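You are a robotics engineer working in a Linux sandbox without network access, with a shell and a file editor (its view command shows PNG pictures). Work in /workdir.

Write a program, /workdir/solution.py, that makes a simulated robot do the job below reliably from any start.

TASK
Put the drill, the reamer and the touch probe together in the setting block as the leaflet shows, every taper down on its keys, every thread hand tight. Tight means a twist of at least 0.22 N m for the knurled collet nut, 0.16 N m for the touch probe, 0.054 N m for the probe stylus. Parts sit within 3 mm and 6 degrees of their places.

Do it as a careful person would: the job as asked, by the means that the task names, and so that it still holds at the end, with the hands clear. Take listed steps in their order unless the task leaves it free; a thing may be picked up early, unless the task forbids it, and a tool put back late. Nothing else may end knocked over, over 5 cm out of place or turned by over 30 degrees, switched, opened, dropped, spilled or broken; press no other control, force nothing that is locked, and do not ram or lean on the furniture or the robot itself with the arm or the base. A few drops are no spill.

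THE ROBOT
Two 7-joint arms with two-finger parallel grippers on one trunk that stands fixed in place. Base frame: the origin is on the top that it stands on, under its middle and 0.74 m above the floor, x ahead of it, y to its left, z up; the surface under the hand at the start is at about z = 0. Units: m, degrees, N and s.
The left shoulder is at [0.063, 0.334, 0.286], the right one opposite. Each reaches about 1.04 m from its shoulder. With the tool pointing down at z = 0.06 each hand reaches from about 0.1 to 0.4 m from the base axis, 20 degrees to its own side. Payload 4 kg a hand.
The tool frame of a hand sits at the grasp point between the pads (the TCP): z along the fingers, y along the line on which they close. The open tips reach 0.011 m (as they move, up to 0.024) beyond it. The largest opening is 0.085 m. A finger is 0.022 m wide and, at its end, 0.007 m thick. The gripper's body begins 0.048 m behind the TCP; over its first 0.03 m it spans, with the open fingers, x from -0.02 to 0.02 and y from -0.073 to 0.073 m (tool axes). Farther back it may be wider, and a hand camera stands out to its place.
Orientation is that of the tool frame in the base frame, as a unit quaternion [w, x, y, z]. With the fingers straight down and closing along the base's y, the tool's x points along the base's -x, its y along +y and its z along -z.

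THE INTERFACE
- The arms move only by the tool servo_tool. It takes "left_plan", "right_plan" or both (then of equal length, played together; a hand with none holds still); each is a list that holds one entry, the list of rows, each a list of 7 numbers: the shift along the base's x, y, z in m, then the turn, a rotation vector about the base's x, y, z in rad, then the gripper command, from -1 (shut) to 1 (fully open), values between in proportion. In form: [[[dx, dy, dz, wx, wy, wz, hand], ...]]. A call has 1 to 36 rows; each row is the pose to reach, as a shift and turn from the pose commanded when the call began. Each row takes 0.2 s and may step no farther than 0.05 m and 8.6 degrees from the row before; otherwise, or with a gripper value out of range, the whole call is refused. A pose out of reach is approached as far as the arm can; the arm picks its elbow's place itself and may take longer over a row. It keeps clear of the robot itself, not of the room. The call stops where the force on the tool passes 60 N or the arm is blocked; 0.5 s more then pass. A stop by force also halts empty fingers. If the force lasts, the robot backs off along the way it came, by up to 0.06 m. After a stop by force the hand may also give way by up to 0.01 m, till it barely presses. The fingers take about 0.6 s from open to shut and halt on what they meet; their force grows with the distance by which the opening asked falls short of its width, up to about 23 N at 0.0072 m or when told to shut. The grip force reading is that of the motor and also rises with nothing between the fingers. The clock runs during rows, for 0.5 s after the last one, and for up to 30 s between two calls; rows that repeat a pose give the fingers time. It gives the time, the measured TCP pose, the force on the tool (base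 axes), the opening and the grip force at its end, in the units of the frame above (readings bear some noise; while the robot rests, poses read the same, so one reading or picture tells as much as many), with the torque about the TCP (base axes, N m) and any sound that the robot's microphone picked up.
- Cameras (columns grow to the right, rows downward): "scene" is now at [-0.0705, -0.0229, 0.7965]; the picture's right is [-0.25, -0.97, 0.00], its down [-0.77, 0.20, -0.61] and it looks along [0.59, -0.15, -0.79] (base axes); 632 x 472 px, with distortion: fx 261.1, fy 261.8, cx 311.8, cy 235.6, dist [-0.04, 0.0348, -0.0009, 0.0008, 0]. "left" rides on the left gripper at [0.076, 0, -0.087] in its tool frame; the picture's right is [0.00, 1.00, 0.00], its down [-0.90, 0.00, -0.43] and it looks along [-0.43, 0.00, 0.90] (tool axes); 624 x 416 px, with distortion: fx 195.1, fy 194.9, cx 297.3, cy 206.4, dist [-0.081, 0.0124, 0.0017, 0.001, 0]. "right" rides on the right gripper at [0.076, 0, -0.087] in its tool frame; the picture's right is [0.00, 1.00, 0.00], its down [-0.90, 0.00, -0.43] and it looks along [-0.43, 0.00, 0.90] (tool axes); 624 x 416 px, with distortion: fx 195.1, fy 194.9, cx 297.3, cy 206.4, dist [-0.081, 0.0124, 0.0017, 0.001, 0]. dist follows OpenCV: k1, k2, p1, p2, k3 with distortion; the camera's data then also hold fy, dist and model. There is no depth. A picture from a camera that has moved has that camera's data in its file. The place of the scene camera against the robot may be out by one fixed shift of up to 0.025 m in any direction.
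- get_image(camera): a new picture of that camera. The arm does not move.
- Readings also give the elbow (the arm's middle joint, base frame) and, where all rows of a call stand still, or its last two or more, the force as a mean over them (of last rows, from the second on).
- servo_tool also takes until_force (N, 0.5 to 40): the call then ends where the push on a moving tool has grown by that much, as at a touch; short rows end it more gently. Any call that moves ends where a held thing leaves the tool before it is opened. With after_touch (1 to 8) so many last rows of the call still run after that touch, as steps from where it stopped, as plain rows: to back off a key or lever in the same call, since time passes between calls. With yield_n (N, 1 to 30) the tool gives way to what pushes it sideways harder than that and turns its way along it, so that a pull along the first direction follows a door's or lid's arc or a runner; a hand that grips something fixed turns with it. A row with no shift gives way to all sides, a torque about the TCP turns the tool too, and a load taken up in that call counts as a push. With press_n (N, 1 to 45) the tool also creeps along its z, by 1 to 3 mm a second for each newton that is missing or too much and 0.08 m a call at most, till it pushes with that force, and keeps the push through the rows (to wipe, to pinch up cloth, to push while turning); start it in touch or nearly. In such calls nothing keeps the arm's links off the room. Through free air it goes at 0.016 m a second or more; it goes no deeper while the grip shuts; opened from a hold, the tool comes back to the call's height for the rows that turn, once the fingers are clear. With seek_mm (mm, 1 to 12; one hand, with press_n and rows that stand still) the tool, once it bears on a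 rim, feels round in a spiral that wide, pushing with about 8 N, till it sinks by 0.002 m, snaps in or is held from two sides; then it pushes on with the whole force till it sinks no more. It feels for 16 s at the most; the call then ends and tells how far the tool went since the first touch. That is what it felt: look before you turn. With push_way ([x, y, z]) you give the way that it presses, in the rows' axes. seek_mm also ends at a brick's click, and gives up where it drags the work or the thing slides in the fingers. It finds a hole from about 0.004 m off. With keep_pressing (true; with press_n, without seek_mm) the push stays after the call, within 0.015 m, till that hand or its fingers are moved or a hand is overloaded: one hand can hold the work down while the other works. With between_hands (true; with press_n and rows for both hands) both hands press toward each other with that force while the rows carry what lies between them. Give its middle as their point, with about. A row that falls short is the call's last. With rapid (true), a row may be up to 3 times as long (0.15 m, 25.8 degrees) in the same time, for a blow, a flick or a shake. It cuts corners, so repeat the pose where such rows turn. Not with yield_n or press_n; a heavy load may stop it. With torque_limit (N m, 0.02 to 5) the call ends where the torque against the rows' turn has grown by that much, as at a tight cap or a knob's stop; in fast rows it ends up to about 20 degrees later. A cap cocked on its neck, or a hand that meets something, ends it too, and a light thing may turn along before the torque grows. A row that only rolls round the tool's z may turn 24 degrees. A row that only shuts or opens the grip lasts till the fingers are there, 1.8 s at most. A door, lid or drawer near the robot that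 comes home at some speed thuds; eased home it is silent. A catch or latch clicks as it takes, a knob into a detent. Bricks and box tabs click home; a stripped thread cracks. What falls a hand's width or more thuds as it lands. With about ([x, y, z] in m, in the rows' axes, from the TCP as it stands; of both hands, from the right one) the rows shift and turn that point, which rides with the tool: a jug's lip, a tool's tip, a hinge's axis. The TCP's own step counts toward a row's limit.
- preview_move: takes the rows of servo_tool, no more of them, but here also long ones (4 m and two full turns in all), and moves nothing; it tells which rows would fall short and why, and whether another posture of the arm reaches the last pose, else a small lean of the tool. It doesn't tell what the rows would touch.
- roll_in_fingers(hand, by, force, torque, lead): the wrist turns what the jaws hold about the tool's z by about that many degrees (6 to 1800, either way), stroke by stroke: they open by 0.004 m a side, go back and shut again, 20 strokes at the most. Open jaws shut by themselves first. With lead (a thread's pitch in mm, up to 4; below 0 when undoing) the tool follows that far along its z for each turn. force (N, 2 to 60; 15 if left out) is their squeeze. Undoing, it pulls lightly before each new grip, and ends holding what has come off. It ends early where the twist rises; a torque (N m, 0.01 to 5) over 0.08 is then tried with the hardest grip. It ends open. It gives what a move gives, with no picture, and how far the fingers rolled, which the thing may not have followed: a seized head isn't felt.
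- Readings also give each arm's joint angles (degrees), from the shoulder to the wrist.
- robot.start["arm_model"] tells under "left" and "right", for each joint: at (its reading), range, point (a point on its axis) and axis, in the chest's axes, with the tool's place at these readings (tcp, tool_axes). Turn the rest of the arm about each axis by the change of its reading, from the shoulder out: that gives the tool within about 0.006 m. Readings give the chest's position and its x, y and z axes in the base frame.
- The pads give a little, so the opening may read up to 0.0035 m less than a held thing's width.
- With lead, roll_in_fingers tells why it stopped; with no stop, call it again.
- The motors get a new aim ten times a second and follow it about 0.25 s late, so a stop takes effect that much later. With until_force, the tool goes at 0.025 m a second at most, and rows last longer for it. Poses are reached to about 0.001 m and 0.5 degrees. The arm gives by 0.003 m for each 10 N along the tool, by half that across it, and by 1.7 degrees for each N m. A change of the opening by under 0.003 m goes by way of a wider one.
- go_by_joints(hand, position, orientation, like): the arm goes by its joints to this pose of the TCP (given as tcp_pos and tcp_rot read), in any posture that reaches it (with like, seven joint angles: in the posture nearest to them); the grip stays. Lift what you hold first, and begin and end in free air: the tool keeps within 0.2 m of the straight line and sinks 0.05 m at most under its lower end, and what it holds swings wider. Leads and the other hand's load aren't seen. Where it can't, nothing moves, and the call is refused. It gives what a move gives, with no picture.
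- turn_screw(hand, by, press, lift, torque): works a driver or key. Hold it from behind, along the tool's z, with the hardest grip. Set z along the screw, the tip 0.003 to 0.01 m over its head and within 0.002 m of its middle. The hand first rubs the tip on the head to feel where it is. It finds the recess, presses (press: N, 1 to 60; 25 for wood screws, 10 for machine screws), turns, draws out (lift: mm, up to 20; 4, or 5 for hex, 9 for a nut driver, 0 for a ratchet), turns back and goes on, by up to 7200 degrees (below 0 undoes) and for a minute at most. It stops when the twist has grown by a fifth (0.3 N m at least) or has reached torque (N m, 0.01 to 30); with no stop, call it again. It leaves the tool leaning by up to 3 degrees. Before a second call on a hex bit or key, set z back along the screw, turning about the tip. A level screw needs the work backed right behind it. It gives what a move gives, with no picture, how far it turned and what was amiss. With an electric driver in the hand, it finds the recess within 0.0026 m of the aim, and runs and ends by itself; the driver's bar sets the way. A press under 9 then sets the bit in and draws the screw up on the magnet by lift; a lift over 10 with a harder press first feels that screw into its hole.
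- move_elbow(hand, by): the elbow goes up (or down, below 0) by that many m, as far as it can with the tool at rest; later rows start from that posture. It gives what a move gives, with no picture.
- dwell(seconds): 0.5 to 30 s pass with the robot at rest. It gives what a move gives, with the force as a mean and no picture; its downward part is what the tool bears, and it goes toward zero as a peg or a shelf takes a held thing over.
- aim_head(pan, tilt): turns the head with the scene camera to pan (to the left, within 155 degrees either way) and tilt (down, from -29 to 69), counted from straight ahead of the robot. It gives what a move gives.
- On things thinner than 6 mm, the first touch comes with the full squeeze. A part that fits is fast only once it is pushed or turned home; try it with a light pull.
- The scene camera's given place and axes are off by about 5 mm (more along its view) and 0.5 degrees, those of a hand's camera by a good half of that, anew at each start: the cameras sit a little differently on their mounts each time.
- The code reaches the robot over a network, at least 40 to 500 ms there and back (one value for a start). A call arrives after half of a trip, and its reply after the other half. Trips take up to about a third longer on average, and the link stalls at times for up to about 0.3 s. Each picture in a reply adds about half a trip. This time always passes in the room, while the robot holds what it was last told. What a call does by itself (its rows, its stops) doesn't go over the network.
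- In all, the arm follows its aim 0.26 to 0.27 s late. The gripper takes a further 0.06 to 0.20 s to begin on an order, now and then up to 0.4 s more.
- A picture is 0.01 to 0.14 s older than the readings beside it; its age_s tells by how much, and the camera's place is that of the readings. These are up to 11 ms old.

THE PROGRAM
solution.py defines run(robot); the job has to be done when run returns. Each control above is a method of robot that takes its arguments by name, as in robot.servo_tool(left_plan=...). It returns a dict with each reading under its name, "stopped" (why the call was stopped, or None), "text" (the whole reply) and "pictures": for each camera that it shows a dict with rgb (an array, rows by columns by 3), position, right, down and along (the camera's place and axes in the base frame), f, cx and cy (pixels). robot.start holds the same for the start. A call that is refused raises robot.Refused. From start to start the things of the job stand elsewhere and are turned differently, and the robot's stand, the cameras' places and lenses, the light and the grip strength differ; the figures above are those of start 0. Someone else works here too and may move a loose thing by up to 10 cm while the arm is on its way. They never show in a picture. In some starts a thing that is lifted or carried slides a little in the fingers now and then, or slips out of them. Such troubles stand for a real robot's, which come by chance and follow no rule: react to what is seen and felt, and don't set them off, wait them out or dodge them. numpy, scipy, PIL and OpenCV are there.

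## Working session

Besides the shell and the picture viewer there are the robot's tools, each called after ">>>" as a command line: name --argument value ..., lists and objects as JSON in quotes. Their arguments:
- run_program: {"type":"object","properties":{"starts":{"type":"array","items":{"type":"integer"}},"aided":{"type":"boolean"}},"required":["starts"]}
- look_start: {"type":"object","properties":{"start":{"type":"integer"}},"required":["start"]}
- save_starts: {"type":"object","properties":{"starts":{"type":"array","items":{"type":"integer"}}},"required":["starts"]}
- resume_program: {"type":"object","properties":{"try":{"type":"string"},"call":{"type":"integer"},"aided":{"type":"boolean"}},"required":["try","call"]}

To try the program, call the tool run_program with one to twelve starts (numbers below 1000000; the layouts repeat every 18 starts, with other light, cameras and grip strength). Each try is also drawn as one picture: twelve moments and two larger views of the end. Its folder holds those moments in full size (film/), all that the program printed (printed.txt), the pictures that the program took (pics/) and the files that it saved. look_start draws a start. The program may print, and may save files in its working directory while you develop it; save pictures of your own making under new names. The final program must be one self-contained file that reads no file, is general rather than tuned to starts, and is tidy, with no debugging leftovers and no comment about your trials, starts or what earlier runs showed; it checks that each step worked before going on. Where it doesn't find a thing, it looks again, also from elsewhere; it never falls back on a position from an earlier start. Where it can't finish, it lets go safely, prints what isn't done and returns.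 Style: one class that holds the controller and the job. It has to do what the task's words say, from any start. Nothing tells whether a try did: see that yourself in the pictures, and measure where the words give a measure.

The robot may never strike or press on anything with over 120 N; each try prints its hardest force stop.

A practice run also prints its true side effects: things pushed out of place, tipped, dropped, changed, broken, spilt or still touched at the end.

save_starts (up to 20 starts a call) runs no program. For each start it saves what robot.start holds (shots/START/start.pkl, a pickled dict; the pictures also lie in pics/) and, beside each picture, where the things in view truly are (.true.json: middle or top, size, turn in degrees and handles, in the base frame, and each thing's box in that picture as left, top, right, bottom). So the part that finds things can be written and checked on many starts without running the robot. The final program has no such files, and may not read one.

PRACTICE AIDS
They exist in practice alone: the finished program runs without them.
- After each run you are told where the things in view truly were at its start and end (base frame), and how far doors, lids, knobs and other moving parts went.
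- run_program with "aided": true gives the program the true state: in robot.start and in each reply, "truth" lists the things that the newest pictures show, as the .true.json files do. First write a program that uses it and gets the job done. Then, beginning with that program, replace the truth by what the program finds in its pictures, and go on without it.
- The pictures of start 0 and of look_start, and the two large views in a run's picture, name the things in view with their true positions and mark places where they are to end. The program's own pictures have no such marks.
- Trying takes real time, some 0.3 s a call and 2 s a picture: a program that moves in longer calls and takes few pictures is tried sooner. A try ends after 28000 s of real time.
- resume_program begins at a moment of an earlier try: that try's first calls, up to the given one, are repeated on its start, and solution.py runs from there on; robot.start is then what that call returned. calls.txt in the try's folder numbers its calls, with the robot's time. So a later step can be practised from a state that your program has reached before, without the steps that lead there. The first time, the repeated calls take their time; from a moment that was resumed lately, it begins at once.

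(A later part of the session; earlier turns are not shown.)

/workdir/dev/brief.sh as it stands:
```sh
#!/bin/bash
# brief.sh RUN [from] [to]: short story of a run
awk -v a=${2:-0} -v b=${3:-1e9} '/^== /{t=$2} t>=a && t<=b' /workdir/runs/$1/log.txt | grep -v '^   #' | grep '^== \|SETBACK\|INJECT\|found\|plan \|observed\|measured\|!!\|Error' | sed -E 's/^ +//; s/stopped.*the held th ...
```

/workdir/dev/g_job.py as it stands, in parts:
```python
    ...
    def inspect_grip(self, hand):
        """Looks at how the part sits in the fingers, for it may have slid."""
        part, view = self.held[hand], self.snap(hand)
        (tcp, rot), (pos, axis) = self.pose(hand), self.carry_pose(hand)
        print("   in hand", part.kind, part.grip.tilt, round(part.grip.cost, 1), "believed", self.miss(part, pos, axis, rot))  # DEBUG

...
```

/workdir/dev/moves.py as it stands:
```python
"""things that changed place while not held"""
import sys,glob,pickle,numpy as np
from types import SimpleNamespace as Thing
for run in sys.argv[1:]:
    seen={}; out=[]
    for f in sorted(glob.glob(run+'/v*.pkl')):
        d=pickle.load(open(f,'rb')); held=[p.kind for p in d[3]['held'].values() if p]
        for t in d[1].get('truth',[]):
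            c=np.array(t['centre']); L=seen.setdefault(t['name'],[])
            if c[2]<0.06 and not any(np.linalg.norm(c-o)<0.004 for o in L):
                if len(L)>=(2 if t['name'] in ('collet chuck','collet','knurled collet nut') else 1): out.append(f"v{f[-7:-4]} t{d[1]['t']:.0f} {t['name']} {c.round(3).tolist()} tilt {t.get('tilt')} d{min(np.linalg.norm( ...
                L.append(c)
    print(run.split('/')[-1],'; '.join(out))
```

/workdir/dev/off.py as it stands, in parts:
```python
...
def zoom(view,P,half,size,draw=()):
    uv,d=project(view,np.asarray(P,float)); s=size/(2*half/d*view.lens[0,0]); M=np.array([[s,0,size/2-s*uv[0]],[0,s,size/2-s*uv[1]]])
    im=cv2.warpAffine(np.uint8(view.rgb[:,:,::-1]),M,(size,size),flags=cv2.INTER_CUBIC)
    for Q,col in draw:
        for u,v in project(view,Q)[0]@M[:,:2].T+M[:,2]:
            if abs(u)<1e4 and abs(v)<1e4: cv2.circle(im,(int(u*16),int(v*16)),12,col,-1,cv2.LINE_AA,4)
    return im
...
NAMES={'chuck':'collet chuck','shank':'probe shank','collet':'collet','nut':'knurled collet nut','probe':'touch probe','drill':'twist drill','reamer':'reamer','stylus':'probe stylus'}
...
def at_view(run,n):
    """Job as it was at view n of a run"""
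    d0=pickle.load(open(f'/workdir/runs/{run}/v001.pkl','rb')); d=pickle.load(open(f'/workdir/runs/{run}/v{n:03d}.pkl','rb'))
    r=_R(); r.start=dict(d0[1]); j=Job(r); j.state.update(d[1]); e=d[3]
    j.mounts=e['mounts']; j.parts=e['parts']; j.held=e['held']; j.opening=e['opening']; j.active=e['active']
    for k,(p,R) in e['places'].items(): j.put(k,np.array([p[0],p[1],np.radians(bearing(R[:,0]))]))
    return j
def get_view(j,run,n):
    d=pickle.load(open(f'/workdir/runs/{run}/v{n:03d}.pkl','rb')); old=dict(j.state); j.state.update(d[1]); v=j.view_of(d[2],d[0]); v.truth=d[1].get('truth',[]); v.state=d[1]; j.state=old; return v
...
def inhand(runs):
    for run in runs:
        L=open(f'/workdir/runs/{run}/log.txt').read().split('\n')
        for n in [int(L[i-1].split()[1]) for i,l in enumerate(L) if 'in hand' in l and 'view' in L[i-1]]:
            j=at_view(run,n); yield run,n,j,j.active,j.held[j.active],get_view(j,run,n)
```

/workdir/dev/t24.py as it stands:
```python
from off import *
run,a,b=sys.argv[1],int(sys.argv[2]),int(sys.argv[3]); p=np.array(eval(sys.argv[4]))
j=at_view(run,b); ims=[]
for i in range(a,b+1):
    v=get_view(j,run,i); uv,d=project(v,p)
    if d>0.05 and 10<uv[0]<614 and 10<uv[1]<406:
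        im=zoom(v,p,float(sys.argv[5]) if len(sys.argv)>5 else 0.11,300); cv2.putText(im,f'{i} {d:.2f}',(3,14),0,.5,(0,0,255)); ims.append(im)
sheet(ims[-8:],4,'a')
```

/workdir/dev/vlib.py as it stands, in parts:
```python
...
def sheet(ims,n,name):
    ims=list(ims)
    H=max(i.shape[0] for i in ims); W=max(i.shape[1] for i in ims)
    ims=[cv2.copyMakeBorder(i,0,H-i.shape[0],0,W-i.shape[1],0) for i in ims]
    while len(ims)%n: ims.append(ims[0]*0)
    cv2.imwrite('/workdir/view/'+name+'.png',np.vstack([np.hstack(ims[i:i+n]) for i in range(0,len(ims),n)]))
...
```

```bash
cd /workdir/dev; ./brief.sh 022_start2 | cut -c1-6500
```

```text
@0;found chuck 0.27 err [-1,0,0] 91/90;found chuck 0.22 err [0,-0,1] 91/88;found nut 0.55 err [-0,0,-0] 0/0;found nut 0.55 err [-0,1,-0] 0/0;found probe 0.46 err [-0,0,0] 0/0;found shank 0.14 err [0,-0,1] 74/75;found collet 0.29 err [-0,1,0] 0/0;found collet 0.24 err [-0,0,0] 0/0;@80;obs chuck 0.3 err [-1,0,0] 92/90;plan chuck right 75 0.012 0.9 0.066 2.7 seat;@133;INJECT drop chuck [ 0.405 -0.101  0.17 ] [0.69 0.71 0.14];! injected ;@138;found chuck 0.21 err [-3,-0,1] 79/75;found shank 0.15 err [-0,0,0] 86/84;obs chuck 0.23 err [-3,0,1] 80/75;plan chuck right 65 0.012 0.6 0.066 2.7 seat;@194;@218;meas chuck 0.39 0.084 err [0,-0,0] 0/0;meas chuck 0.33 0.0825 err [0,-0,-1] 0/0;@253;meas chuck 0.32 0.077 err [0,0,-1] 0/0;meas chuck 0.35 0.078 err [0,0,0] 0/0;@264;obs chuck 0.24 err [-0,-0,-0] 89/88;plan chuck right 75 0.012 3.3 0.066 6.7 seat;@302;INJECT drop chuck [ 0.4   -0.19   0.345] [ 0.01 -0.01  1.  ];! injected ;@315;found chuck 0.25 err [-1,0,0] 90/88;obs chuck 0.25 err [-1,0,-0] 89/88;plan chuck right 75 0.012 3.3 0.058 9.8 seat;@366;@386;meas chuck 0.36 0.083 err [-0,0,-1] 0/0;meas chuck 0.38 0.083 err [-0,0,-1] 0/0;@419;meas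 chuck 0.33 0.0765 err [-0,0,-1] 0/0;meas chuck 0.39 0.0765 err [-0,0,-1] 0/0;@429;obs shank 0.19 err [-0,0,-0] 84/84;plan shank right 65 0.012 0.6 0.058 6.4 seat;@459;INJECT drop shank [ 0.441 -0.152  0.293] [0.09 0.45 0.89];! injected ;@466;meas shank 0.02 0.111 err [-201,-252,90] 84/74;meas shank 0.01 0.109 err [-201,-252,88] 84/74;found shank 0.08 err [2,-13,5] 68/74;obs shank 0.18 err [-1,-0,1] 73/74;@606;obs shank 0.18 err [-0,-0,0] 74/74;plan shank right 90 -0.014 7.2 0.05 12.2 pull;@674;obs shank 0.16 err [-0,0,0] 74/74;plan shank right 75 0.012 0.9 0.066 3.0 seat;@706;@726;meas shank 0.1 0.0845 err [0,0,0] 0/0;meas shank 0.16 0.084 err [0,0,-0] 0/0;@755;meas shank 0.17 0.078 err [-0,0,-0] 0/0;meas shank 0.21 0.078 err [-0,0,-0] 0/0;@766;obs collet 0.3 err [-0,0,0] 0/0;plan collet right 0 0.03 0.0 0.045 0.5 seat;@789;INJECT drop collet [0.384 0.033 0.102] [-0. -0.  1.];! injected ;@793;found collet 0.16 err [-1,0,0] 180/180;obs collet 0.28 err [-0,0,0] 0/0;plan collet left 20 0.03 1.3 0.045 2.0 seat;@853;INJECT drop collet [ 0.276 -0.135  0.144] [-0.01 -0.02  1.  ];! injected ;@858;meas collet 0.06 0.105 err [161,96,111] 0/83;meas collet 0.09 0.105 err [161,96,111] 0/83;@894;meas collet 0.11 0.105 err [161,96,111] 0/83;meas collet 0.1 0.105 err [161,96,111] 0/83;! the collet cannot be reached on its socket ;@902;meas collet 0.09 0.105 err [161,96,111] 0/83;meas collet 0.1 0.105 err [161,96,111] 0/83;! the collet cannot be reached on its socket ;@911;meas collet 0.09 0.105 err [161,96,111] 0/83;meas collet 0.1 0.105 err [161,96,111] 0/83;! the collet cannot be reached on its socket ;@919;meas collet 0.09 0.105 err [161,96,111] 0/83;meas collet 0.1 0.105 err [161,96,111] 0/83;! the collet cannot be reached on its socket ;@928;meas collet 0.11 0.105 err [161,96,111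] 0/83;meas collet 0.1 0.105 err [161,96,111] 0/83;! the collet cannot be reached on its socket ;@936;meas collet 0.08 0.105 err [161,96,111] 0/83;meas collet 0.1 0.105 err [161,96,111] 0/83;! the collet cannot be reached on its socket ;@944;meas collet 0.12 0.105 err [161,96,111] 0/83;meas collet 0.1 0.105 err [161,96,111] 0/83;! the collet cannot be reached on its socket ;@953;meas collet 0.09 0.105 err [161,96,111] 0/83;! the collet cannot be reached on its socket ;@961;meas collet 0.12 0.105 err [161,96,111] 0/83;meas collet 0.11 0.105 err [161,96,111] 0/83;! the collet cannot be reached on its socket ;@970;meas collet 0.08 0.105 err [161,96,111] 0/83;meas collet 0.09 0.105 err [161,96,111] 0/83;! the collet cannot be reached on its socket ;@978;meas collet 0.09 0.105 err [161,96,111] 0/83;meas collet 0.1 0.105 err [161,96,111] 0/83;! the collet cannot be reached on its socket ;@987;meas collet 0.08 0.105 err [161,96,111] 0/83;meas collet 0.09 0.105 err [161,96,111] 0/83;! the collet cannot be reached on its socket ;@995;meas collet 0.1 0.105 err [161,96,111] 0/83;meas collet 0.09 0.105 err [161,96,111] 0/83;! the collet cannot be reached on its socket ;@1004;meas collet 0.07 0.105 err [161,96,111] 0/83;meas collet 0.08 0.105 err [161,96,111] 0/83;meas collet 0.07 0.1165 err [161,96,122] 0/83;@1022;found collet 0.14 err [1,4,1] 91/83;obs collet 0.2 err [2,3,3] 99/83;plan collet left 75 0.03 5.7 0.032 14.0 seat;@1077;@1109;meas collet 0.07 0.136 err [3,1,13] 0/57;meas collet 0.18 0.105 err [3,1,-18] 0/57;@1131;obs collet 0.28 err [-0,0,0] 180/180;plan collet right 160 0.02 6.1 0.045 7.9 aside;@1205;obs collet 0.21 err [0,0,2] 77/83;plan collet right 90 0.02 2.0 0.045 2.6 aside;@1256;obs collet 0.21 err [-0,1,0] 85/83;plan collet right 75 0.03 2.5 0.045 3.8 seat;@1279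;@1315;meas collet 0.32 0.108 err [-1,0,0] 0/0;meas collet 0.28 0.1085 err [-1,0,0] 0/0;@1325;obs drill 0.57 err [-1,0,-0] 0/0;plan drill right 0 0.07 0.0 0.03 0.4 seat;@1348;INJECT drop drill [ 0.52  -0.267  0.122] [ 0.01 -0.03  1.  ];! injected ;@1352;found drill 0.43 err [-0,1,0] 90/90;obs drill 0.52 err [-0,-1,0] 90/90;@1386;obs reamer 0.43 err [-0,-0,-0] 0/0;plan reamer right 0 0.06 0.0 0.029 0.3 seat;@1410;INJECT drop reamer [ 0.421 -0.219  0.156] [ 0.   -0.02  1.  ];! injected ;@1415;found reamer 0.33 err [-0,0,-0] 91/90;obs drill 0.54 err [0,-2,0] 90/90;plan drill right 90 0.02 5.2 0.03 7.1 aside;@1472;obs drill 0.48 err [1,1,3] 89/90;plan drill right 60 0.07 4.6 0.03 6.2 seat;@1498;@1520;meas drill -0.15 0.109 err [-16,0,8] 0/146;meas drill 0.03 0.109 err [-16,0,8] 0/146;meas drill -0.0 0.109 err [-16,0,8] 0/146;@1537;meas drill -0.07 0.121 err [-16,0,20] 0/146;meas drill 0.15 0.117 err [-16,0,16] 0/146;@1568;meas drill 0.37 0.1175 err [-16,0,17] 0/146;meas drill 0.17 0.1175 err [-16,0,17] 0/146;! the drill is not between the fingers ;@1592;meas drill -0.18 0.1355 err [-16,0,35] 0/146;meas drill -0.21 0.1205 err [-16,0,20] 0/146;meas drill -0.19 0.1205 err [-16,0,20] 0/146;meas drill 0.09 0.1135 err [-16,0,13] 0/146;meas drill -0.04 0.105 err [-16,0,4] 0/146;meas drill -0.07 0.115 err [-16,0,14] 0/146;obs reamer 0.32 err [1,-0,4] 95/90;! the reamer cannot be gripped where it is ;@1892;meas drill -0.02 0.121 err [-16,0,20] 0/146;meas drill -0.11 0.1205 err [-15,-3,20] 0/147;meas drill -0.14 0.1185 err [-15,-3,18] 0/147;meas drill 0.0 0.144 err [-15,-3,43] 0/147;meas drill 0.17 0.1185 err [-15,-3,18] 0/147;meas drill 0.04 0.119 err [-15,-3,18] 0/147;obs reamer 0.35 err [1,7,4] 94/90;! the reamer cannot be gripped
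```

```bash
cd /workdir/dev; ./brief.sh 022_start3 | sed -E 's/meas (chuck|shank|nut|probe) 0\.[2-9][^;]*;//g; s/obs (chuck|nut|probe) 0\.[2-9][0-9]* err \[-?[0-2],-?[0-2],-?[0-2]\][^;]*;//g' | cut -c300-4500; echo; ./brief.sh 022_start4 | sed -E 's/meas (chuck|shank|nut|probe) 0\.[2-9][^;]*;//g; s/obs (chuck|nut|probe) 0\.[2-9][0-9]* err \[-?[0-2],-?[0-2],-?[0-2]\][^;]*;//g' | cut -c300-6000; grep -c 'SETBACK.*left the tool' ../runs/022*/log.txt
```

```text
 55 0.012 0.0 0.066 1.9 seat;@163;INJECT drop chuck [ 0.186 -0.155  0.123] [0.61 0.67 0.43];! injected ;@170;found chuck 0.25 err [-0,-0,-0] 87/88;@202;plan chuck right 75 0.012 3.3 0.066 10.6 seat;@243;@265;@310;@323;@358;obs shank 0.19 err [-0,-0,0] 74/74;plan shank left 55 0.012 0.0 0.066 1.3 seat;@401;INJECT drop shank [0.298 0.193 0.218] [-0.42 -0.87  0.27];! injected ;@407;found shank 0.16 err [0,-0,0] 74/74;obs shank 0.17 err [0,-0,0] 74/74;plan shank left 55 0.012 0.0 0.066 1.6 seat;@459;@485;meas shank 0.14 0.078 err [0,-0,-0] 0/0;meas shank 0.15 0.0775 err [0,-0,-1] 0/0;@541;@555;plan chuck left 90 0.038 2.3 0.052 4.5 aside;INJECT drop chuck [0.452 0.115 0.272] [-0.9  -0.43  0.  ];! injected ;@618;found chuck 0.27 err [-0,-0,-0] 89/88;plan chuck left 75 0.012 0.9 0.066 2.9 seat;@675;@702;@747;@761;obs collet 0.29 err [-0,-0,0] 0/0;plan collet left 0 0.03 0.0 0.045 0.3 seat;@797;@816;meas collet 0.45 0.107 err [-0,-1,-1] 0/0;meas collet 0.35 0.1075 err [-0,-1,-0] 0/0;@825;obs collet 0.32 err [1,-0,0] 0/0;plan collet right 48 0.03 1.9 0.045 3.2 seat;@890;INJECT drop collet [ 0.189 -0.243  0.1  ] [-0.01  0.04  1.  ];! injected ;@896;found collet 0.2 err [0,-0,0] 83/83;obs collet 0.21 err [-0,0,1] 79/83;plan collet left 75 0.03 2.5 0.045 3.6 seat;@994;!! go_by_joints it found no way there; nothing moved;@1020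;meas collet 0.2 0.1085 err [-0,0,0] 0/0;meas collet 0.28 0.108 err [-0,0,0] 0/0;@1036;obs drill 0.55 err [1,0,-0] 0/0;plan drill right 0 0.07 0.0 0.03 0.4 seat;@1090;INJECT drop drill [ 0.518 -0.25   0.131] [ 0.01 -0.04  1.  ];! injected ;@1096;meas drill 0.0 0.1435 err [-210,134,143] 0/0;meas drill -0.13 0.132 err [-210,134,131] 0/0;meas drill -0.16 0.1285 err [-210,134,128] 0/0;meas drill -0.11 0.1435 err [-210,134,143] 0/0;meas drill -0.18 0.107 err [-210,134,106] 0/0;meas drill -0.18 0.105 err [-210,134,104] 0/0;obs reamer 0.42 err [-0,-0,-0] 0/0;plan reamer right 0 0.06 0.0 0.029 0.6 seat;@1470;INJECT drop reamer [ 0.532 -0.385  0.105] [ 0.01 -0.01  1.  ];! injected ;@1475;meas drill -0.16 0.105 err [-210,134,104] 0/0;meas drill -0.19 0.124 err [-210,134,123] 0/0;found reamer 0.13 err [71,32,-54] 90/0;meas drill -0.1 0.143 err [-210,134,142] 0/0;meas drill -0.19 0.1065 err [-210,134,106] 0/0;meas drill -0.19 0.105 err [-210,134,104] 0/0;obs reamer 0.12 err [76,33,-54] 90/0;! the reamer cannot be gripped where it is ;@1803;meas drill 0.0 0.1445 err [-210,134,144] 0/0;meas drill -0.17 0.132 err [-210,134,131] 0/0;meas drill -0.18 0.105 err [-210,134,104] 0/0;meas drill -0.03 0.1445 err [-210,134,144] 0/0;meas drill -0.17 0.105 err [-210,134,104] 0/0;meas drill -0.18 0.105 err [-210,134,104] 0/0;obs reamer 0.16 err [84,28,-54] 89/0;found drill 0.32 err [-19,6,-24] 94/0;! the reamer cannot be gripped where it is ;@2146;obs drill 0.3 err [-34,11,-28] 86/0;plan drill right 90 0.02 5.2 0.03 9.3 aside;! the drill has moved ;@2175;obs drill 0.05 err [-26,27,3] 90/90;found drill 0.5 err [0,-0,-0] 90/90;@2203;obs drill 0.52 err [1,1,0] 90/90;@2221;obs drill 0.51 err [1,1,0] 90/90;plan drill right 130 0.02 6.4 0.017 11.0 aside;! the hand met something on its way to the drill ;@2252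;obs drill 0.49 err [1,2,-0] 90/90;plan drill right 145 0.02 7.0 0.017 13.2 aside;@2314;obs drill 0.52 err [-0,0,1] 92/90;@2324;obs drill 0.5 err [0,-0,0] 90/90;plan drill right 48 0.07 5.1 0.03 6.4 seat;@2355;@2382;meas drill 0.47 0.1075 err [-0,-1,-1] 0/0;meas drill 0.42 0.1075 err [-0,-1,-1] 0/0;@2392;obs reamer 0.32 err [1,3,-0] 88/90;! the reamer cannot be gripped where it is ;@2415;obs reamer 0.28 err [3,4,0] 94/90;plan reamer right 75 0.06 5.7 0.029 8.9 seat;@2450;! the reamer does not go in ;@2488;@2517;meas reamer 0.22 0.1125 err [-0,0,4] 0/180;meas reamer 0.21 0.1075 err [-0,0,-0] 0/180;@2529;plan nut right 0 0.016 0.0 0.063 0.4 seat;@2563;INJECT drop nut [ 0.412 -0.088  0.142] [0. 0. 1.];! injected ;@2569;found nut 0.54 err [1,0,-0] 180/180;plan nut right 0 0.016 0.0 0.063 0.6 seat;@2627;INJECT drop nut [ 0.459 -0.157  0.135] [ 0.01 -0.02  1.  ];! injected ;@2633;found nut 0.52 err [0,0,-0] 180/180;plan nut right 160 0.008 3.4 0.063 5.1 aside;@2722;plan nut right 48 0.016 1.9 0.063 4.0 seat;@2760;@2783;@2924;@2935;plan nut right 160

t 65 0.012 0.6 0.066 1.9 seat;@138;INJECT drop chuck [0.405 0.462 0.237] [-0.01 -1.   -0.01];! injected ;@143;found chuck 0.26 err [0,-1,-0] 88/88;plan chuck left 55 0.012 0.0 0.066 1.6 seat;@189;@211;@252;@261;plan chuck right 75 0.012 0.9 0.066 3.5 seat;@313;INJECT drop chuck [0.294 0.26  0.297] [ 0.01 -0.01  1.  ];! injected ;@323;@362;@391;@404;obs shank 0.17 err [-0,0,0] 75/74;plan shank left 65 0.012 0.6 0.066 2.9 seat;@447;INJECT drop shank [0.305 0.142 0.352] [-0.  0.  1.];! injected ;@456;meas shank 0.01 0.089 err [-205,120,67] 75/74;meas shank -0.01 0.097 err [-205,120,75] 75/74;meas shank 0.0 0.112 err [-205,120,90] 75/74;found shank 0.16 err [1,-0,0] 74/74;obs shank 0.15 err [1,-0,0] 75/74;@586;obs shank 0.15 err [3,-1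,0] 74/74;plan shank right 65 0.012 3.8 0.066 11.3 aside;@636;obs shank 0.11 err [-0,-0,0] 74/74;plan shank right 55 0.012 0.0 0.066 0.9 seat;@661;@682;@710;@722;obs collet 0.29 err [0,-0,0] 0/0;plan collet right 20 0.03 1.3 0.045 1.8 seat;@754;@770;meas collet 0.36 0.108 err [0,-0,0] 0/0;meas collet 0.31 0.1075 err [0,-0,-0] 0/0;@783;obs collet 0.27 err [-0,-0,0] 0/0;plan collet right 0 0.03 0.0 0.045 0.9 seat;@819;@835;meas collet 0.37 0.108 err [0,-0,0] 0/0;meas collet 0.34 0.108 err [0,-0,0] 0/0;@848;obs drill 0.62 err [0,-1,-0] 0/0;plan drill left 0 0.07 0.0 0.03 0.5 seat;@886;INJECT drop drill [0.343 0.287 0.169] [-0.02 -0.05  1.  ];! injected ;@892;found drill 0.41 err [1,-0,0] 91/90;obs drill 0.52 err [0,-0,0] 89/90;plan drill left 60 0.07 5.4 0.022 9.2 seat;@945;! the drill does not go in ;@979;@1009;meas drill -0.19 0.114 err [142,-4,153] 0/90;meas drill -0.13 0.1195 err [142,-4,159] 0/90;@1032;found drill 0.37 err [0,-1,0] 89/90;obs drill 0.6 err [0,-1,0] 90/90;plan drill left 48 0.07 5.1 0.03 8.5 seat;@1091;@1113;meas drill 0.55 0.1085 err [-0,-0,0] 0/0;meas drill 0.55 0.109 err [-0,-0,0] 0/0;@1123;obs reamer 0.47 err [0,-0,-0] 0/0;plan reamer left 0 0.06 0.0 0.029 0.4 seat;@1151;@1167;meas reamer 0.2 0.109 err [0,0,1] 0/0;meas reamer 0.27 0.1075 err [0,0,-0] 0/0;@1175;plan nut left 0 0.016 0.0 0.063 0.7 seat;@1204;INJECT drop nut [0.392 0.239 0.134] [0.01 0.02 1.  ];! injected ;@1208;found nut 0.53 err [0,-0,-0] 180/180;plan nut left 35 0.016 1.6 0.063 2.0 seat;@1259;INJECT drop nut [0.158 0.234 0.143] [-0.01 -0.    1.  ];! injected ;@1263;found nut 0.49 err [0,-0,-0] 0/0;plan nut left 35 0.016 1.6 0.063 1.9 seat;@1330;@1347;@1470;@1481;plan nut left 160 0.008 3.4 0.063 5.4 aside;!! go_by_joints it found no way there; nothing moved;@1529;plan nut left 48 0.016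 1.9 0.063 3.6 seat;@1554;@1574;@1704;@1717;plan probe right 20 0.016 1.3 0.064 1.9 seat;@1762;INJECT drop probe [0.096 0.164 0.085] [0.09 0.06 0.99];! injected ;@1767;meas probe -0.11 0.105 err [399,47,106] 0/134;meas probe -0.13 0.1055 err [399,47,106] 0/134;meas probe -0.08 0.136 err [399,47,137] 0/134;meas probe -0.11 0.105 err [399,47,106] 0/134;found probe 0.41 err [1,0,2] 128/134;plan probe left 75 0.016 3.9 0.064 11.7 seat;@2151;!! go_by_joints it found no way there; nothing moved;@2209;@2328;@2340;obs stylus 0.33 err [-0,0,0] 0/0;plan stylus left 0 0.015 0.0 0.033 1.6 seat;@2363;INJECT drop stylus [0.271 0.074 0.149] [-0.  0.  1.];! injected ;@2367;found stylus 0.27 err [0,-1,0] 89/90;obs stylus 0.26 err [0,-1,0] 89/90;plan stylus left 75 0.015 3.9 0.033 5.2 seat;@2418;@2446;meas stylus -0.01 0.144 err [-50,119,165] 0/90;meas stylus -0.01 0.143 err [-50,119,164] 0/90;meas stylus -0.02 0.143 err [-50,119,164] 0/90;@2473;found stylus 0.21 err [0,-0,1] 88/90;obs stylus 0.29 err [0,-0,1] 89/90;plan stylus left 75 0.015 3.9 0.033 7.1 seat;@2528;!! go_by_joints it found no way there; nothing moved;@2565;meas stylus -0.0 0.1565 err [19,90,177] 0/90;meas stylus -0.01 0.156 err [19,90,177] 0/90;meas stylus -0.02 0.142 err [19,90,163] 0/90;@2591;found stylus 0.19 err [0,-0,1] 91/90;obs stylus 0.24 err [-0,-0,1] 90/90;plan stylus left 120 0.015 6.3 0.02 12.7 aside;@2663;obs stylus 0.25 err [-0,-0,0] 90/90;plan stylus left 75 0.015 3.9 0.033 4.9 seat;@2685;@2714;meas stylus 0.01 0.143 err [-7,88,164] 0/90;meas stylus 0.0 0.1425 err [-7,88,163] 0/90;meas stylus -0.01 0.142 err [-7,88,163] 0/90;@2741;found stylus 0.21 err [-0,-1,0] 89/90;obs stylus 0.28 err [-0,-0,0] 90/90;plan stylus left 90 0.015 2.8 0.033 3.5 aside;@2812;obs stylus 0.25 err [0,-0,0] 89/90;plan stylus left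 75 0.015 3.9 0.033 5.2 seat;@2834;@2863;meas stylus 0.02 0.156 err [6,6,12] 0/0;meas stylus 0.03 0.156 err [6,6,12] 0/0;@2890;meas stylus 0.05 0.163 err [6,6,19] 0/0;meas stylus 0.07 0.149 err [6,6,5] 0/0;meas stylus 0.01 0.1425 err [6,6,-1] 0/0;meas stylus 0.05 0.1425 err [6,6,-1] 0/0;meas stylus 0.04 0.1415 err [6,6,-2] 0/0;! the stylus was not found ;@3150;meas stylus 0.07 0.1605 err [6,6,16] 0/0;meas stylus 0.05 0.1425 err [6,6,-1] 0/0;meas stylus 0.04 0.1415 err [6,6,-2] 0/0;meas stylus 0.04 0.1595 err [6,6,15] 0/0;meas stylus 0.04 0.142 err [6,6,-1] 0/0;meas stylus 0.04 0.1415 err [6,6,-2] 0/0;! the stylus was not found ;@3399;meas stylus 0.05 0.165 err [6,6,21] 0/0;meas stylus 0.07 0.1425 err [6,6,-1] 0/0;meas stylus 0.07 0.143 err [6,6,-0] 0/0;meas stylus 0.02 0.1585 err [6,6,14] 0/0;meas stylus 0.05 0.142 err [6,6,-1] 0/0;meas stylus 0.04 0.1415 err [6,6,-2] 0/0;! the stylus was not found ;@3643;meas stylus 0.04 0.1425 err [6,6,-1] 0/0;meas stylus 0.08 0.1425 err [6,6,-1] 0/0;meas stylus 0.09 0.143 err [6,6,-0] 0/0;@3678;meas stylus 0.02 0.1565 err [6,6,12] 0/0;meas stylus 0.03 0.1485 err [6,6,4] 0/0;meas stylus 0.02 0.153 err [6,6,9] 0/0;@3701;meas stylus 0.06 0.1635 err [6,6,19] 0/0;meas stylus 0.07 0.1485 err [6,6,4] 0/0;meas stylus 0.07 0.149 err [6,6,5] 0/0;meas stylus 0.02 0.142 err [-71,7,163] 0/90;meas stylus -0.01 0.1
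../runs/022_start1/log.txt:0
../runs/022_start2/log.txt:0
../runs/022_start3/log.txt:0
../runs/022_start4/log.txt:0
```

```bash
cd /workdir/runs; for r in 022_start2 022_start3 022_start4; do grep -v '^   #\|view' $r/log.txt | grep -A9 'plan \(stylus\|drill\|reamer\|collet\) [a-z]* [1-9][0-9]' | grep 'plan\|in hand\|hover\|foot' | uniq | sed -E 's/^ +//; s/believed //; s/hover [^e]*err/hov/; s/in hand [a-z]+ [0-9]+ [0-9.]+/ih/; s/plan /\n/' | tr '\n' ' ' | sed 's/  \([a-z]* [lr]\)/\n\1/g'; echo; done | cut -c1-330
```

```text
 collet left 20 0.03 1.3 0.045 2.0 plan_seat hov [-0.5, 0.9, 0.0] tilt 0/0 ih err [-0.2, 0.2, -0.1] tilt 0/1
collet left 75 0.03 5.7 0.032 14.0 plan_seat hov [2.8, 3.3, 4.3] tilt 99/83 ih err [-5.6, -1.4, -2.3] tilt 99/84 ih err [-5.7, -1.1, -2.5] tilt 0/16 foot [ 0.     -0.0004  0.1263] foot [-0.0006 -0.0008  0.1249] foot [-0.0117 -0.0035  0.1115]
collet right 160 0.02 6.1 0.045 7.9 plan_aside hov [-0.4, 0.7, 0.0] tilt 180/180 ih err [0.1, 0.1, -0.0] tilt 180/180 ih err [0.2, -0.1, -0.1] tilt 90/90
collet right 90 0.02 2.0 0.045 2.6 plan_aside hov [-0.0, 0.5, 1.6] tilt 79/83 ih err [-0.0, -0.1, -1.6] tilt 79/83 ih err [-0.9, 0.5, -1.8] tilt 90/93
collet right 75 0.03 2.5 0.045 3.8 plan_seat hov [-0.5, 0.9, 0.7] tilt 85/83 ih err [-0.7, -0.4, -0.6] tilt 85/83 ih err [-1.5, 0.5, -0.3] tilt 0/2 foot [-0.0009 -0.0001  0.1189] foot [-0.0012  0.0001  0.1175] foot [0.0013 0.0018 0.114 ]
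drill right 90 0.02 5.2 0.03 7.1 plan_aside hov [-0.1, -1.7, 0.0] tilt 90/90 ih err [0.7, -0.3, -0.0] tilt 90/90 ih err [0.8, 0.5, 0.5] tilt 90/90
drill right 60 0.07 4.6 0.03 6.2 plan_seat hov [1.6, 1.6, 3.5] tilt 90/90 ih err [1.5, 0.9, -3.1] tilt 90/90 ih err [1.3, 1.4, -2.8] tilt 0/178 foot [ 0.0003 -0.0005  0.1083]
drill right 75 0.07 5.7 0.03 7.7 plan_seat hov [-0.2, 0.4, 0.2] tilt 90/90 ih err [-0.8, 0.1, 0.1] tilt 90/90 ih err [-0.7, 0.0, 0.1] tilt 0/0 foot [ 0.0001 -0.0004  0.1075] 
 collet right 48 0.03 1.9 0.045 3.2 plan_seat hov [1.3, -0.2, 0.0] tilt 0/0 ih err [-0.6, -0.3, -0.7] tilt 0/0
collet left 75 0.03 2.5 0.045 3.6 plan_seat hov [-0.2, -0.2, 0.5] tilt 83/83 ih err [-0.0, -0.7, -0.5] tilt 83/83 ih err [0.1, -0.2, -0.1] tilt 0/1 foot [0.0003 0.0007 0.1152]
drill right 90 0.02 5.2 0.03 9.3 plan_aside hov [-40.5, 34.6, 10.6] tilt 86/90
drill right 130 0.02 6.4 0.017 11.0 plan_aside hov [1.8, 2.4, 0.2] tilt 90/90
drill right 145 0.02 7.0 0.017 13.2 plan_aside hov [1.1, 1.9, 0.0] tilt 90/90 ih err [0.8, 0.6, 1.1] tilt 90/90 ih err [0.6, 0.8, 1.0] tilt 90/90
drill right 48 0.07 5.1 0.03 6.4 plan_seat hov [0.5, -0.3, 0.0] tilt 90/90 ih err [0.4, -1.0, -0.4] tilt 90/90 ih err [0.2, -0.7, -0.8] tilt 0/1 foot [0.001  0.0012 0.1088]
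reamer right 75 0.06 5.7 0.029 8.9 plan_seat hov [3.5, 4.5, 0.9] tilt 94/90 ih err [2.6, -0.9, -0.1] tilt 94/90 ih err [2.4, 0.2, 0.6] tilt 0/176 foot [0.0002 0.0012 0.1395] foot [0.0006 0.0015 0.1394] foot [ 0.0028 -0.0025  0.1372] 
 collet right 20 0.03 1.3 0.045 1.8 plan_seat hov [0.6, -0.5, 0.0] tilt 0/0 ih err [1.1, -0.5, -0.4] tilt 0/0 ih err [1.4, 0.0, -0.5] tilt 0/1 foot [ 0.0004 -0.0003  0.1096]
drill left 60 0.07 5.4 0.022 9.2 plan_seat hov [0.2, -0.1, 0.6] tilt 89/90 ih err [-0.4, 0.3, -0.5] tilt 89/90 ih err [-0.1, -0.2, 0.8] tilt 0/5 foot [ 0.0002 -0.0002  0.1418] foot [-0.0001  0.0001  0.1418] foot [-0.0027 -0.0021  0.1379]
drill left 48 0.07 5.1 0.03 8.5 plan_seat hov [0.4, -1.3, 0.2] tilt 90/90 ih err [-0.8, -0.3, -1.0] tilt 90/90 ih err [-0.6, -0.3, -0.6] tilt 0/1 foot [ 0.0007 -0.0001  0.1091]
stylus left 75 0.015 3.9 0.033 5.2 plan_seat hov [0.1, -0.9, 0.8] tilt 89/90 ih err [-0.6, 0.0, 0.4] tilt 89/90 ih err [-0.0, -0.3, -0.4] tilt 0/1 foot [-0.     -0.0003  0.1508] foot [ 0.     -0.0002  0.1506] foot [ 0.0027 -0.0069  0.15  ]
stylus left 75 0.015 3.9 0.033 7.1 plan_seat hov [0.7, -0.7, 0.8] tilt 89/90 ih err [0.3, 0.4, 0.1] tilt 89/90 ih err [0.7, 0.2, 0.6] tilt 0/2 foot [ 0.0006 -0.0002  0.1504] foot [ 0.0005 -0.0002  0.1502] foot [ 0.0006 -0.0073  0.1466]
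stylus left 120 0.015 6.3 0.02 12.7 plan_aside hov [0.1, -0.5, 0.9] tilt 89/90 ih err [0.4, 0.1, -0.0] tilt 89/90 ih err [-0.1, -0.1, 0.5] tilt 90/91
stylus left 75 0.015 3.9 0.033 4.9 plan_seat hov [-0.3, -0.7, 0.6] tilt 89/90 ih err [-0.2, 0.2, -0.5] tilt 89/90 ih err [-0.3, 0.5, -0.4] tilt 0/1 foot [ 0.0003 -0.0006  0.1504] foot [ 0.0003 -0.0005  0.1503] foot [ 0.0034 -0.0089  0.1435]
stylus left 90 0.015 2.8 0.033 3.5 plan_aside hov [-0.3, -0.9, 0.5] tilt 90/90 ih err [0.9, 0.2, -0.5] tilt 90/90 ih err [0.0, 0.2, -0.2] tilt 90/90
stylus left 75 0.015 3.9 0.033 5.2 plan_seat hov [0.0, -0.6, 0.7] tilt 89/90 ih err [-0.4, 0.2, 0.4] tilt 89/90 ih err [-0.5, 0.1, 0.6] tilt 0/1 foot [-0.0002 -0.0002  0.1505] foot [-0.0002  0.      0.1503] foot [-0.0055 -0.0062  0.1438]
stylus right 120 0.015 5.5 0.033 6.6 plan_aside hov [0.1, -0.2, 0.6] tilt 89/90 ih err [1.0, -0.4, -0.1] tilt 89/90 ih err [0.5, -1.1, -0.3] tilt 90/91 
```

```bash
cd /workdir/runs; for r in 019_start12 021_* 022_start3; do awk '/plan stylus/{f=1} f' $r/log.txt | grep 'foot\|seek\|in hand' | uniq | cut -c1-330 | sed 's/^ *//' | tr '\n' ' '; echo; done; awk '/^== 2418/{f=1} /^== 2446/{f=0} f' 022_start4/log.txt | tail -16 | cut -c1-330; grep -h seek 022*/log.txt | cut -c1-60,120-420 | head -20
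```

```text
in hand 0.0 0.01 believed err [-0.1, -0.2, -0.2] tilt 0/2 fit err [-1.0, -0.2, -0.2] tilt 2/2 in hand 0.04 0.09 believed err [0.1, -0.2, 0.4] tilt 0/2 fit err [-1.1, -0.2, 1.0] tilt 4/2 foot [ 0.0008 -0.0006  0.1461] 
in hand stylus 0 0.0 believed err [0.0, 0.2, 0.8] tilt 0/1 in hand stylus 0 0.0 believed err [0.5, 0.4, 0.7] tilt 0/1 foot [0.0002 0.0003 0.1462] 
in hand stylus 0 0.0 believed err [0.7, -0.0, 0.7] tilt 0/2 in hand stylus 0 0.0 believed err [0.2, -0.4, 0.2] tilt 0/2 foot [0.0008 0.001  0.1464] 
in hand stylus 0 0.0 believed err [-0.3, -0.3, -0.2] tilt 0/0 in hand stylus 0 0.0 believed err [-0.4, -0.1, -0.0] tilt 0/0 foot [ 0.0004 -0.0003  0.1464] 
in hand stylus 0 0.0 believed err [-0.8, -0.1, -0.3] tilt 0/0 in hand stylus 0 0.0 believed err [0.2, -0.4, 0.0] tilt 0/0 foot [ 0.0005 -0.0005  0.1464] 
in hand stylus 0 0.0 believed err [-0.0, 0.3, -0.3] tilt 0/2 in hand stylus 0 0.0 believed err [-0.6, 0.3, 0.4] tilt 0/2 foot [-0.0001 -0.0001  0.1467] 
   #946 t2425.8 l go_by_joints  -> [314.3,109.0,417.8] F[0.4,-0.7,0.5] Mz0.04 o12.8 
   #947 t2427.6 l go_by_joints  -> [280.1,129.7,192.1] F[-0.3,0.0,-0.6] Mz-0.03 o12.8 
   view 243 left
   in hand stylus 75 3.9 believed err [-0.0, -0.3, -0.4] tilt 0/1
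   #949 t2428.9 l 1r [-0.3,-0.5,-9.8] 0d {'until_force': 5} -> [280.1,128.8,182.7] F[0.5,0.0,0.5] Mz0.0 o12.8 
   #950 t2430.0 l 2r [-0.3,0.4,-7.4] 0d {'until_force': 5} -> [279.8,128.6,175.8] F[0.2,-0.2,-0.2] Mz-0.01 o12.8 
   #951 t2431.0 l 2r [0.0,0.6,-5.5] 1d {'until_force': 5} -> [279.8,128.9,170.0] F[-0.5,-0.7,0.0] Mz0.01 o12.8 
   #952 t2432.3 l 5r [0.0,0.3,-12.2] 0d {'until_force': 4} -> [279.8,128.9,167.0] F[-1.0,-0.5,1.2] Mz0.01 o12.8 {'stopped': "stopped in row 4 (left hand): the force on the tool changed by as much as was asked; the commanded pose now lies on the row's line,as far along as th",'stopped in row 4 (left hand)': "the force on the tool
   foot [-0.     -0.0003  0.1508]
   #953 t2434.5 l 8r [0.0,0.0,0.0] 0d {'press_n': 7,'push_way': [0,0,-1]} -> [279.9,128.9,166.8] F[-0.2,-2.0,8.8] Mz-0.02 o12.8 
   foot [ 0.     -0.0002  0.1506]
   #954 t2444.0 l 8r [0.0,0.0,0.0] 0d {'press_n': 7,'push_way': [0,0,-1],'seek_mm': 4} -> [282.5,122.2,166.2] F[-0.4,-1.4,0.0] Mz0.03 o12.8 {'stopped': 'stopped in row 8 (left hand): it sank and bears again,or is held from two sides; the commanded pose is now the measured one','the left tool went since the first touch': [0.0029,
   foot [ 0.0027 -0.0069  0.15  ]
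   foot [ 0.0027 -0.0069  0.15  ]
   #955 t2445.2 l 2r [0.0,0.0,0.0] 0d  -> [282.5,122.2,166.3] F[-0.2,-0.3,0.0] Mz-0.02 o26.7 {'heard': 'thud'}
   #956 t2446.6 l 4r [-15.1,-56.1,15.1] 0d  -> [267.7,66.9,182.3] F[0.0,-0.5,0.6] Mz0.03 o26.7 
   #513 t1104.4 l 8r [0.0,0.0,0.0] 0d {'press_n': 7,'push_wa0.8,0.7] Mz0.0 o23.7 {'stopped': 'stopped in row 8 (left hand): it sank and bears again,or is held from two sides; the commanded pose is now the measured one','the left tool went since the first touch': [-0.0105,-0.003,-0.0134],'stopped in row 8 (left hand)': 'it sank and bears again,or is held from 
   #598 t1310.0 r 8r [0.0,0.0,0.0] 0d {'press_n': 7,'push_wa.1,5.8] Mz-0.28 o23.7 {'the right tool went since the first touch': [0.0033,0.0029,-0.0038]}
   #884 t2486.5 r 8r [0.0,0.0,0.0] 0d {'press_n': 7,'push_wa0.7,7.9] Mz0.05 o9.6 {'the right tool went since the first touch': [0.0001,-0.004,-0.002]}
   #894 t2511.0 r 8r [0.0,0.0,0.0] 0d {'press_n': 7,'push_wa.5,2.1] Mz-0.02 o9.6 {'stopped': 'stopped in row 8 (right hand): it sank and bears again,or is held from two sides; the commanded pose is now the measured one','the right tool went since the first touch': [0.0003,-0.0016,-0.0326],'stopped in row 8 (right hand)': 'it sank and bears again,or is held fr
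   #442 t978.5 l 8r [0.0,0.0,0.0] 0d {'press_n': 7,'push_way7.1] Mz-0.02 o10.1 {'the left tool went since the first touch': [-0.0027,-0.0027,-0.0038]}
   #452 t1006.2 l 8r [0.0,0.0,0.0] 0d {'press_n': 7,'push_wa,4.9] Mz0.02 o9.8 {'the left tool went since the first touch': [-0.0049,-0.0028,-0.0045]}
   #954 t2444.0 l 8r [0.0,0.0,0.0] 0d {'press_n': 7,'push_wa.4,0.0] Mz0.03 o12.8 {'stopped': 'stopped in row 8 (left hand): it sank and bears again,or is held from two sides; the commanded pose is now the measured one','the left tool went since the first touch': [0.0029,-0.0067,-0.0003],'stopped in row 8 (left hand)': 'it sank and bears again,or is held from 
   #998 t2562.2 l 8r [0.0,0.0,0.0] 0d {'press_n': 7,'push_wa4,4.3] Mz0.07 o13.1 {'the left tool went since the first touch': [0.0009,-0.0072,-0.0039]}
   #1065 t2711.6 l 8r [0.0,0.0,0.0] 0d {'press_n': 7,'push_w0,1.1] Mz0.0 o12.6 {'stopped': 'stopped in row 8 (left hand): it sank and bears again,or is held from two sides; the commanded pose is now the measured one','the left tool went since the first touch': [0.0036,-0.0085,-0.0068],'stopped in row 8 (left hand)': 'it sank and bears again,or is held from tw
   #1130 t2860.8 l 8r [0.0,0.0,0.0] 0d {'press_n': 7,'push_w3,0.2] Mz-0.01 o12.8 {'stopped': 'stopped in row 8 (left hand): it sank and bears again,or is held from two sides; the commanded pose is now the measured one','the left tool went since the first touch': [-0.0043,-0.0063,-0.0064],'stopped in row 8 (left hand)': 'it sank and bears again,or is held from
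```

```bash
cd /workdir/dev; cat > t25.py <<'E'
from off import *
import re
ims=[]
for run,kind in (('022_start2','drill'),('022_start4','drill'),('022_start3','drill'),('022_start2','reamer'),('022_start3','reamer')):
    L=open(f'/workdir/runs/{run}/log.txt').read().split('\n'); got=0
    for i,l in enumerate(L):
        if l.startswith('   hover') and f'plan {kind}' in ''.join(L[i-14:i]) and '/90' in l and got<2 or (f'observed {kind}' in l and '/90' in l and kind=='reamer' and got<4 and i%3==0):
            n=int([x for x in L[:i] if x.startswith('   view')][-1].split()[1]); j=at_view(run,n); v=get_view(j,run,n)
            t=[t for t in v.truth if t['name']==NAMES[kind]]
            if t:
                im=zoom(v,t[0]['centre'],0.055,320); cv2.putText(im,f'{run[4:]} {n} {kind}',(3,14),0,.5,(0,0,255)); ims.append(im); got+=1
sheet(ims[:12],4,'a')
E
python t25.py
```

```text
(no output)
```

View /workdir/view/a.png

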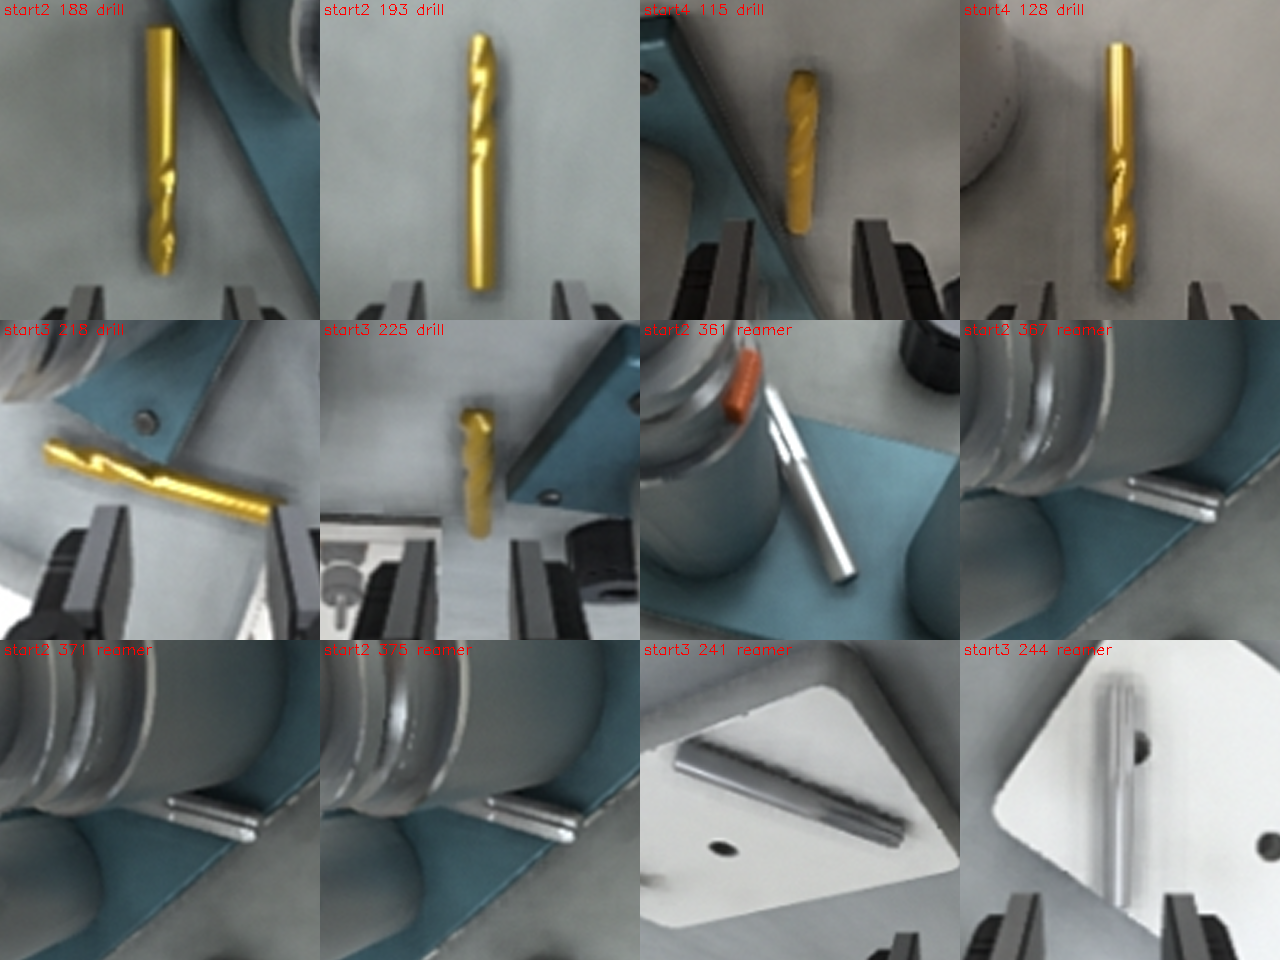

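```bash
cd /workdir/dev; python t24.py 022_start1 58 78 "(0.41,0.254,0.018)"; cp ../view/a.png ../view/b.png; awk '/^== 1096/{f=1} /^== 1470/{f=0} f' ../runs/022_start3/log.txt | grep -v '^   #' | tr '\n' ';' | sed 's/   //g; s/measured[^;]*;/M;/g; s/review[^;]*;//g; s/view //g' | cut -c1-900; python moves.py ../runs/022_start3
```

```text
== 1096.6 5;102 right;103 right;104 right;105 right;carrier [ 0.2047  0.0424 -0.9619] 0.5759153123456066;leaflet [ 0.7854 -0.2789 -0.5806] 0.709272221444284;board [ 0.5439 -0.4235 -0.6778] 0.8721900311015286;hole drill -0.02 [ 0.5455 -0.4211  0.004 ];hole drill -0.05 [ 0.5057 -0.4677  0.004 ];hole drill -0.05 [ 0.5836 -0.3824  0.004 ];106 right;M;107 right;M;108 right;M;109 right;110 right;111 right;112 right;113 right;114 right;115 left;116 left;117 left;118 left;119 left;120 left;carrier [ 0.1990.0513 -0.9577] 0.8581037430744204;leaflet [ 0.7854 -0.2794 -0.5803] 0.6416261175995546;board [ 0.5442 -0.4235 -0.6793] 0.8165199277412005;hole drill -0.02 [ 0.5418 -0.4216  0.004 ];hole drill -0.02 [ 0.5024 -0.4661  0.004 ];hole drill -0.09 [ 0.5848 -0.3783  0.004 ];121 left;M;122 left;M;123 left;M;124 left;125 left;126 left;127 left;128 left;129 left;130 left;131 left;132 right;133 right;134 r
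022_start3 v022 t177 collet chuck [0.212, -0.214, 0.023] tilt 88 d0.069 ; v044 t414 probe shank [0.345, 0.271, 0.019] tilt 74 d0.076 ; v062 t624 collet chuck [0.347, 0.063, 0.023] tilt 88 d0.308 ; v087 t902 collet [0.193, -0.236, 0.011] tilt 83 d0.084 ; v102 t1102 twist drill [0.518, -0.251, 0.045] tilt 0 d0.142 ; v218 t2176 twist drill [0.524, -0.274, 0.005] tilt 90 d0.047 ; v226 t2262 reamer [0.564, -0.371, 0.027] tilt 90 d0.059 ; v231 t2317 twist drill [0.357, -0.379, 0.005] tilt 90 d0.197 ; v245 t2446 reamer [0.565, -0.367, 0.027] tilt 90 d0.004 ['reamer']; v254 t2575 knurled collet nut [0.447, -0.045, 0.014] tilt 180 d0.060 ; v262 t2638 knurled collet nut [0.447, -0.038, 0.014] tilt 180 d0.007 ; v262 t2638 knurled collet nut [0.451, -0.106, 0.014] tilt 180 d0.046 ; v271 t2728 knurled collet nut [0.312, -0.42, 0.022] tilt 90 d0.300 ; v286 t3007 knurled collet nut [0.354, -0.547, 0.022] tilt 90 d0.134 
```

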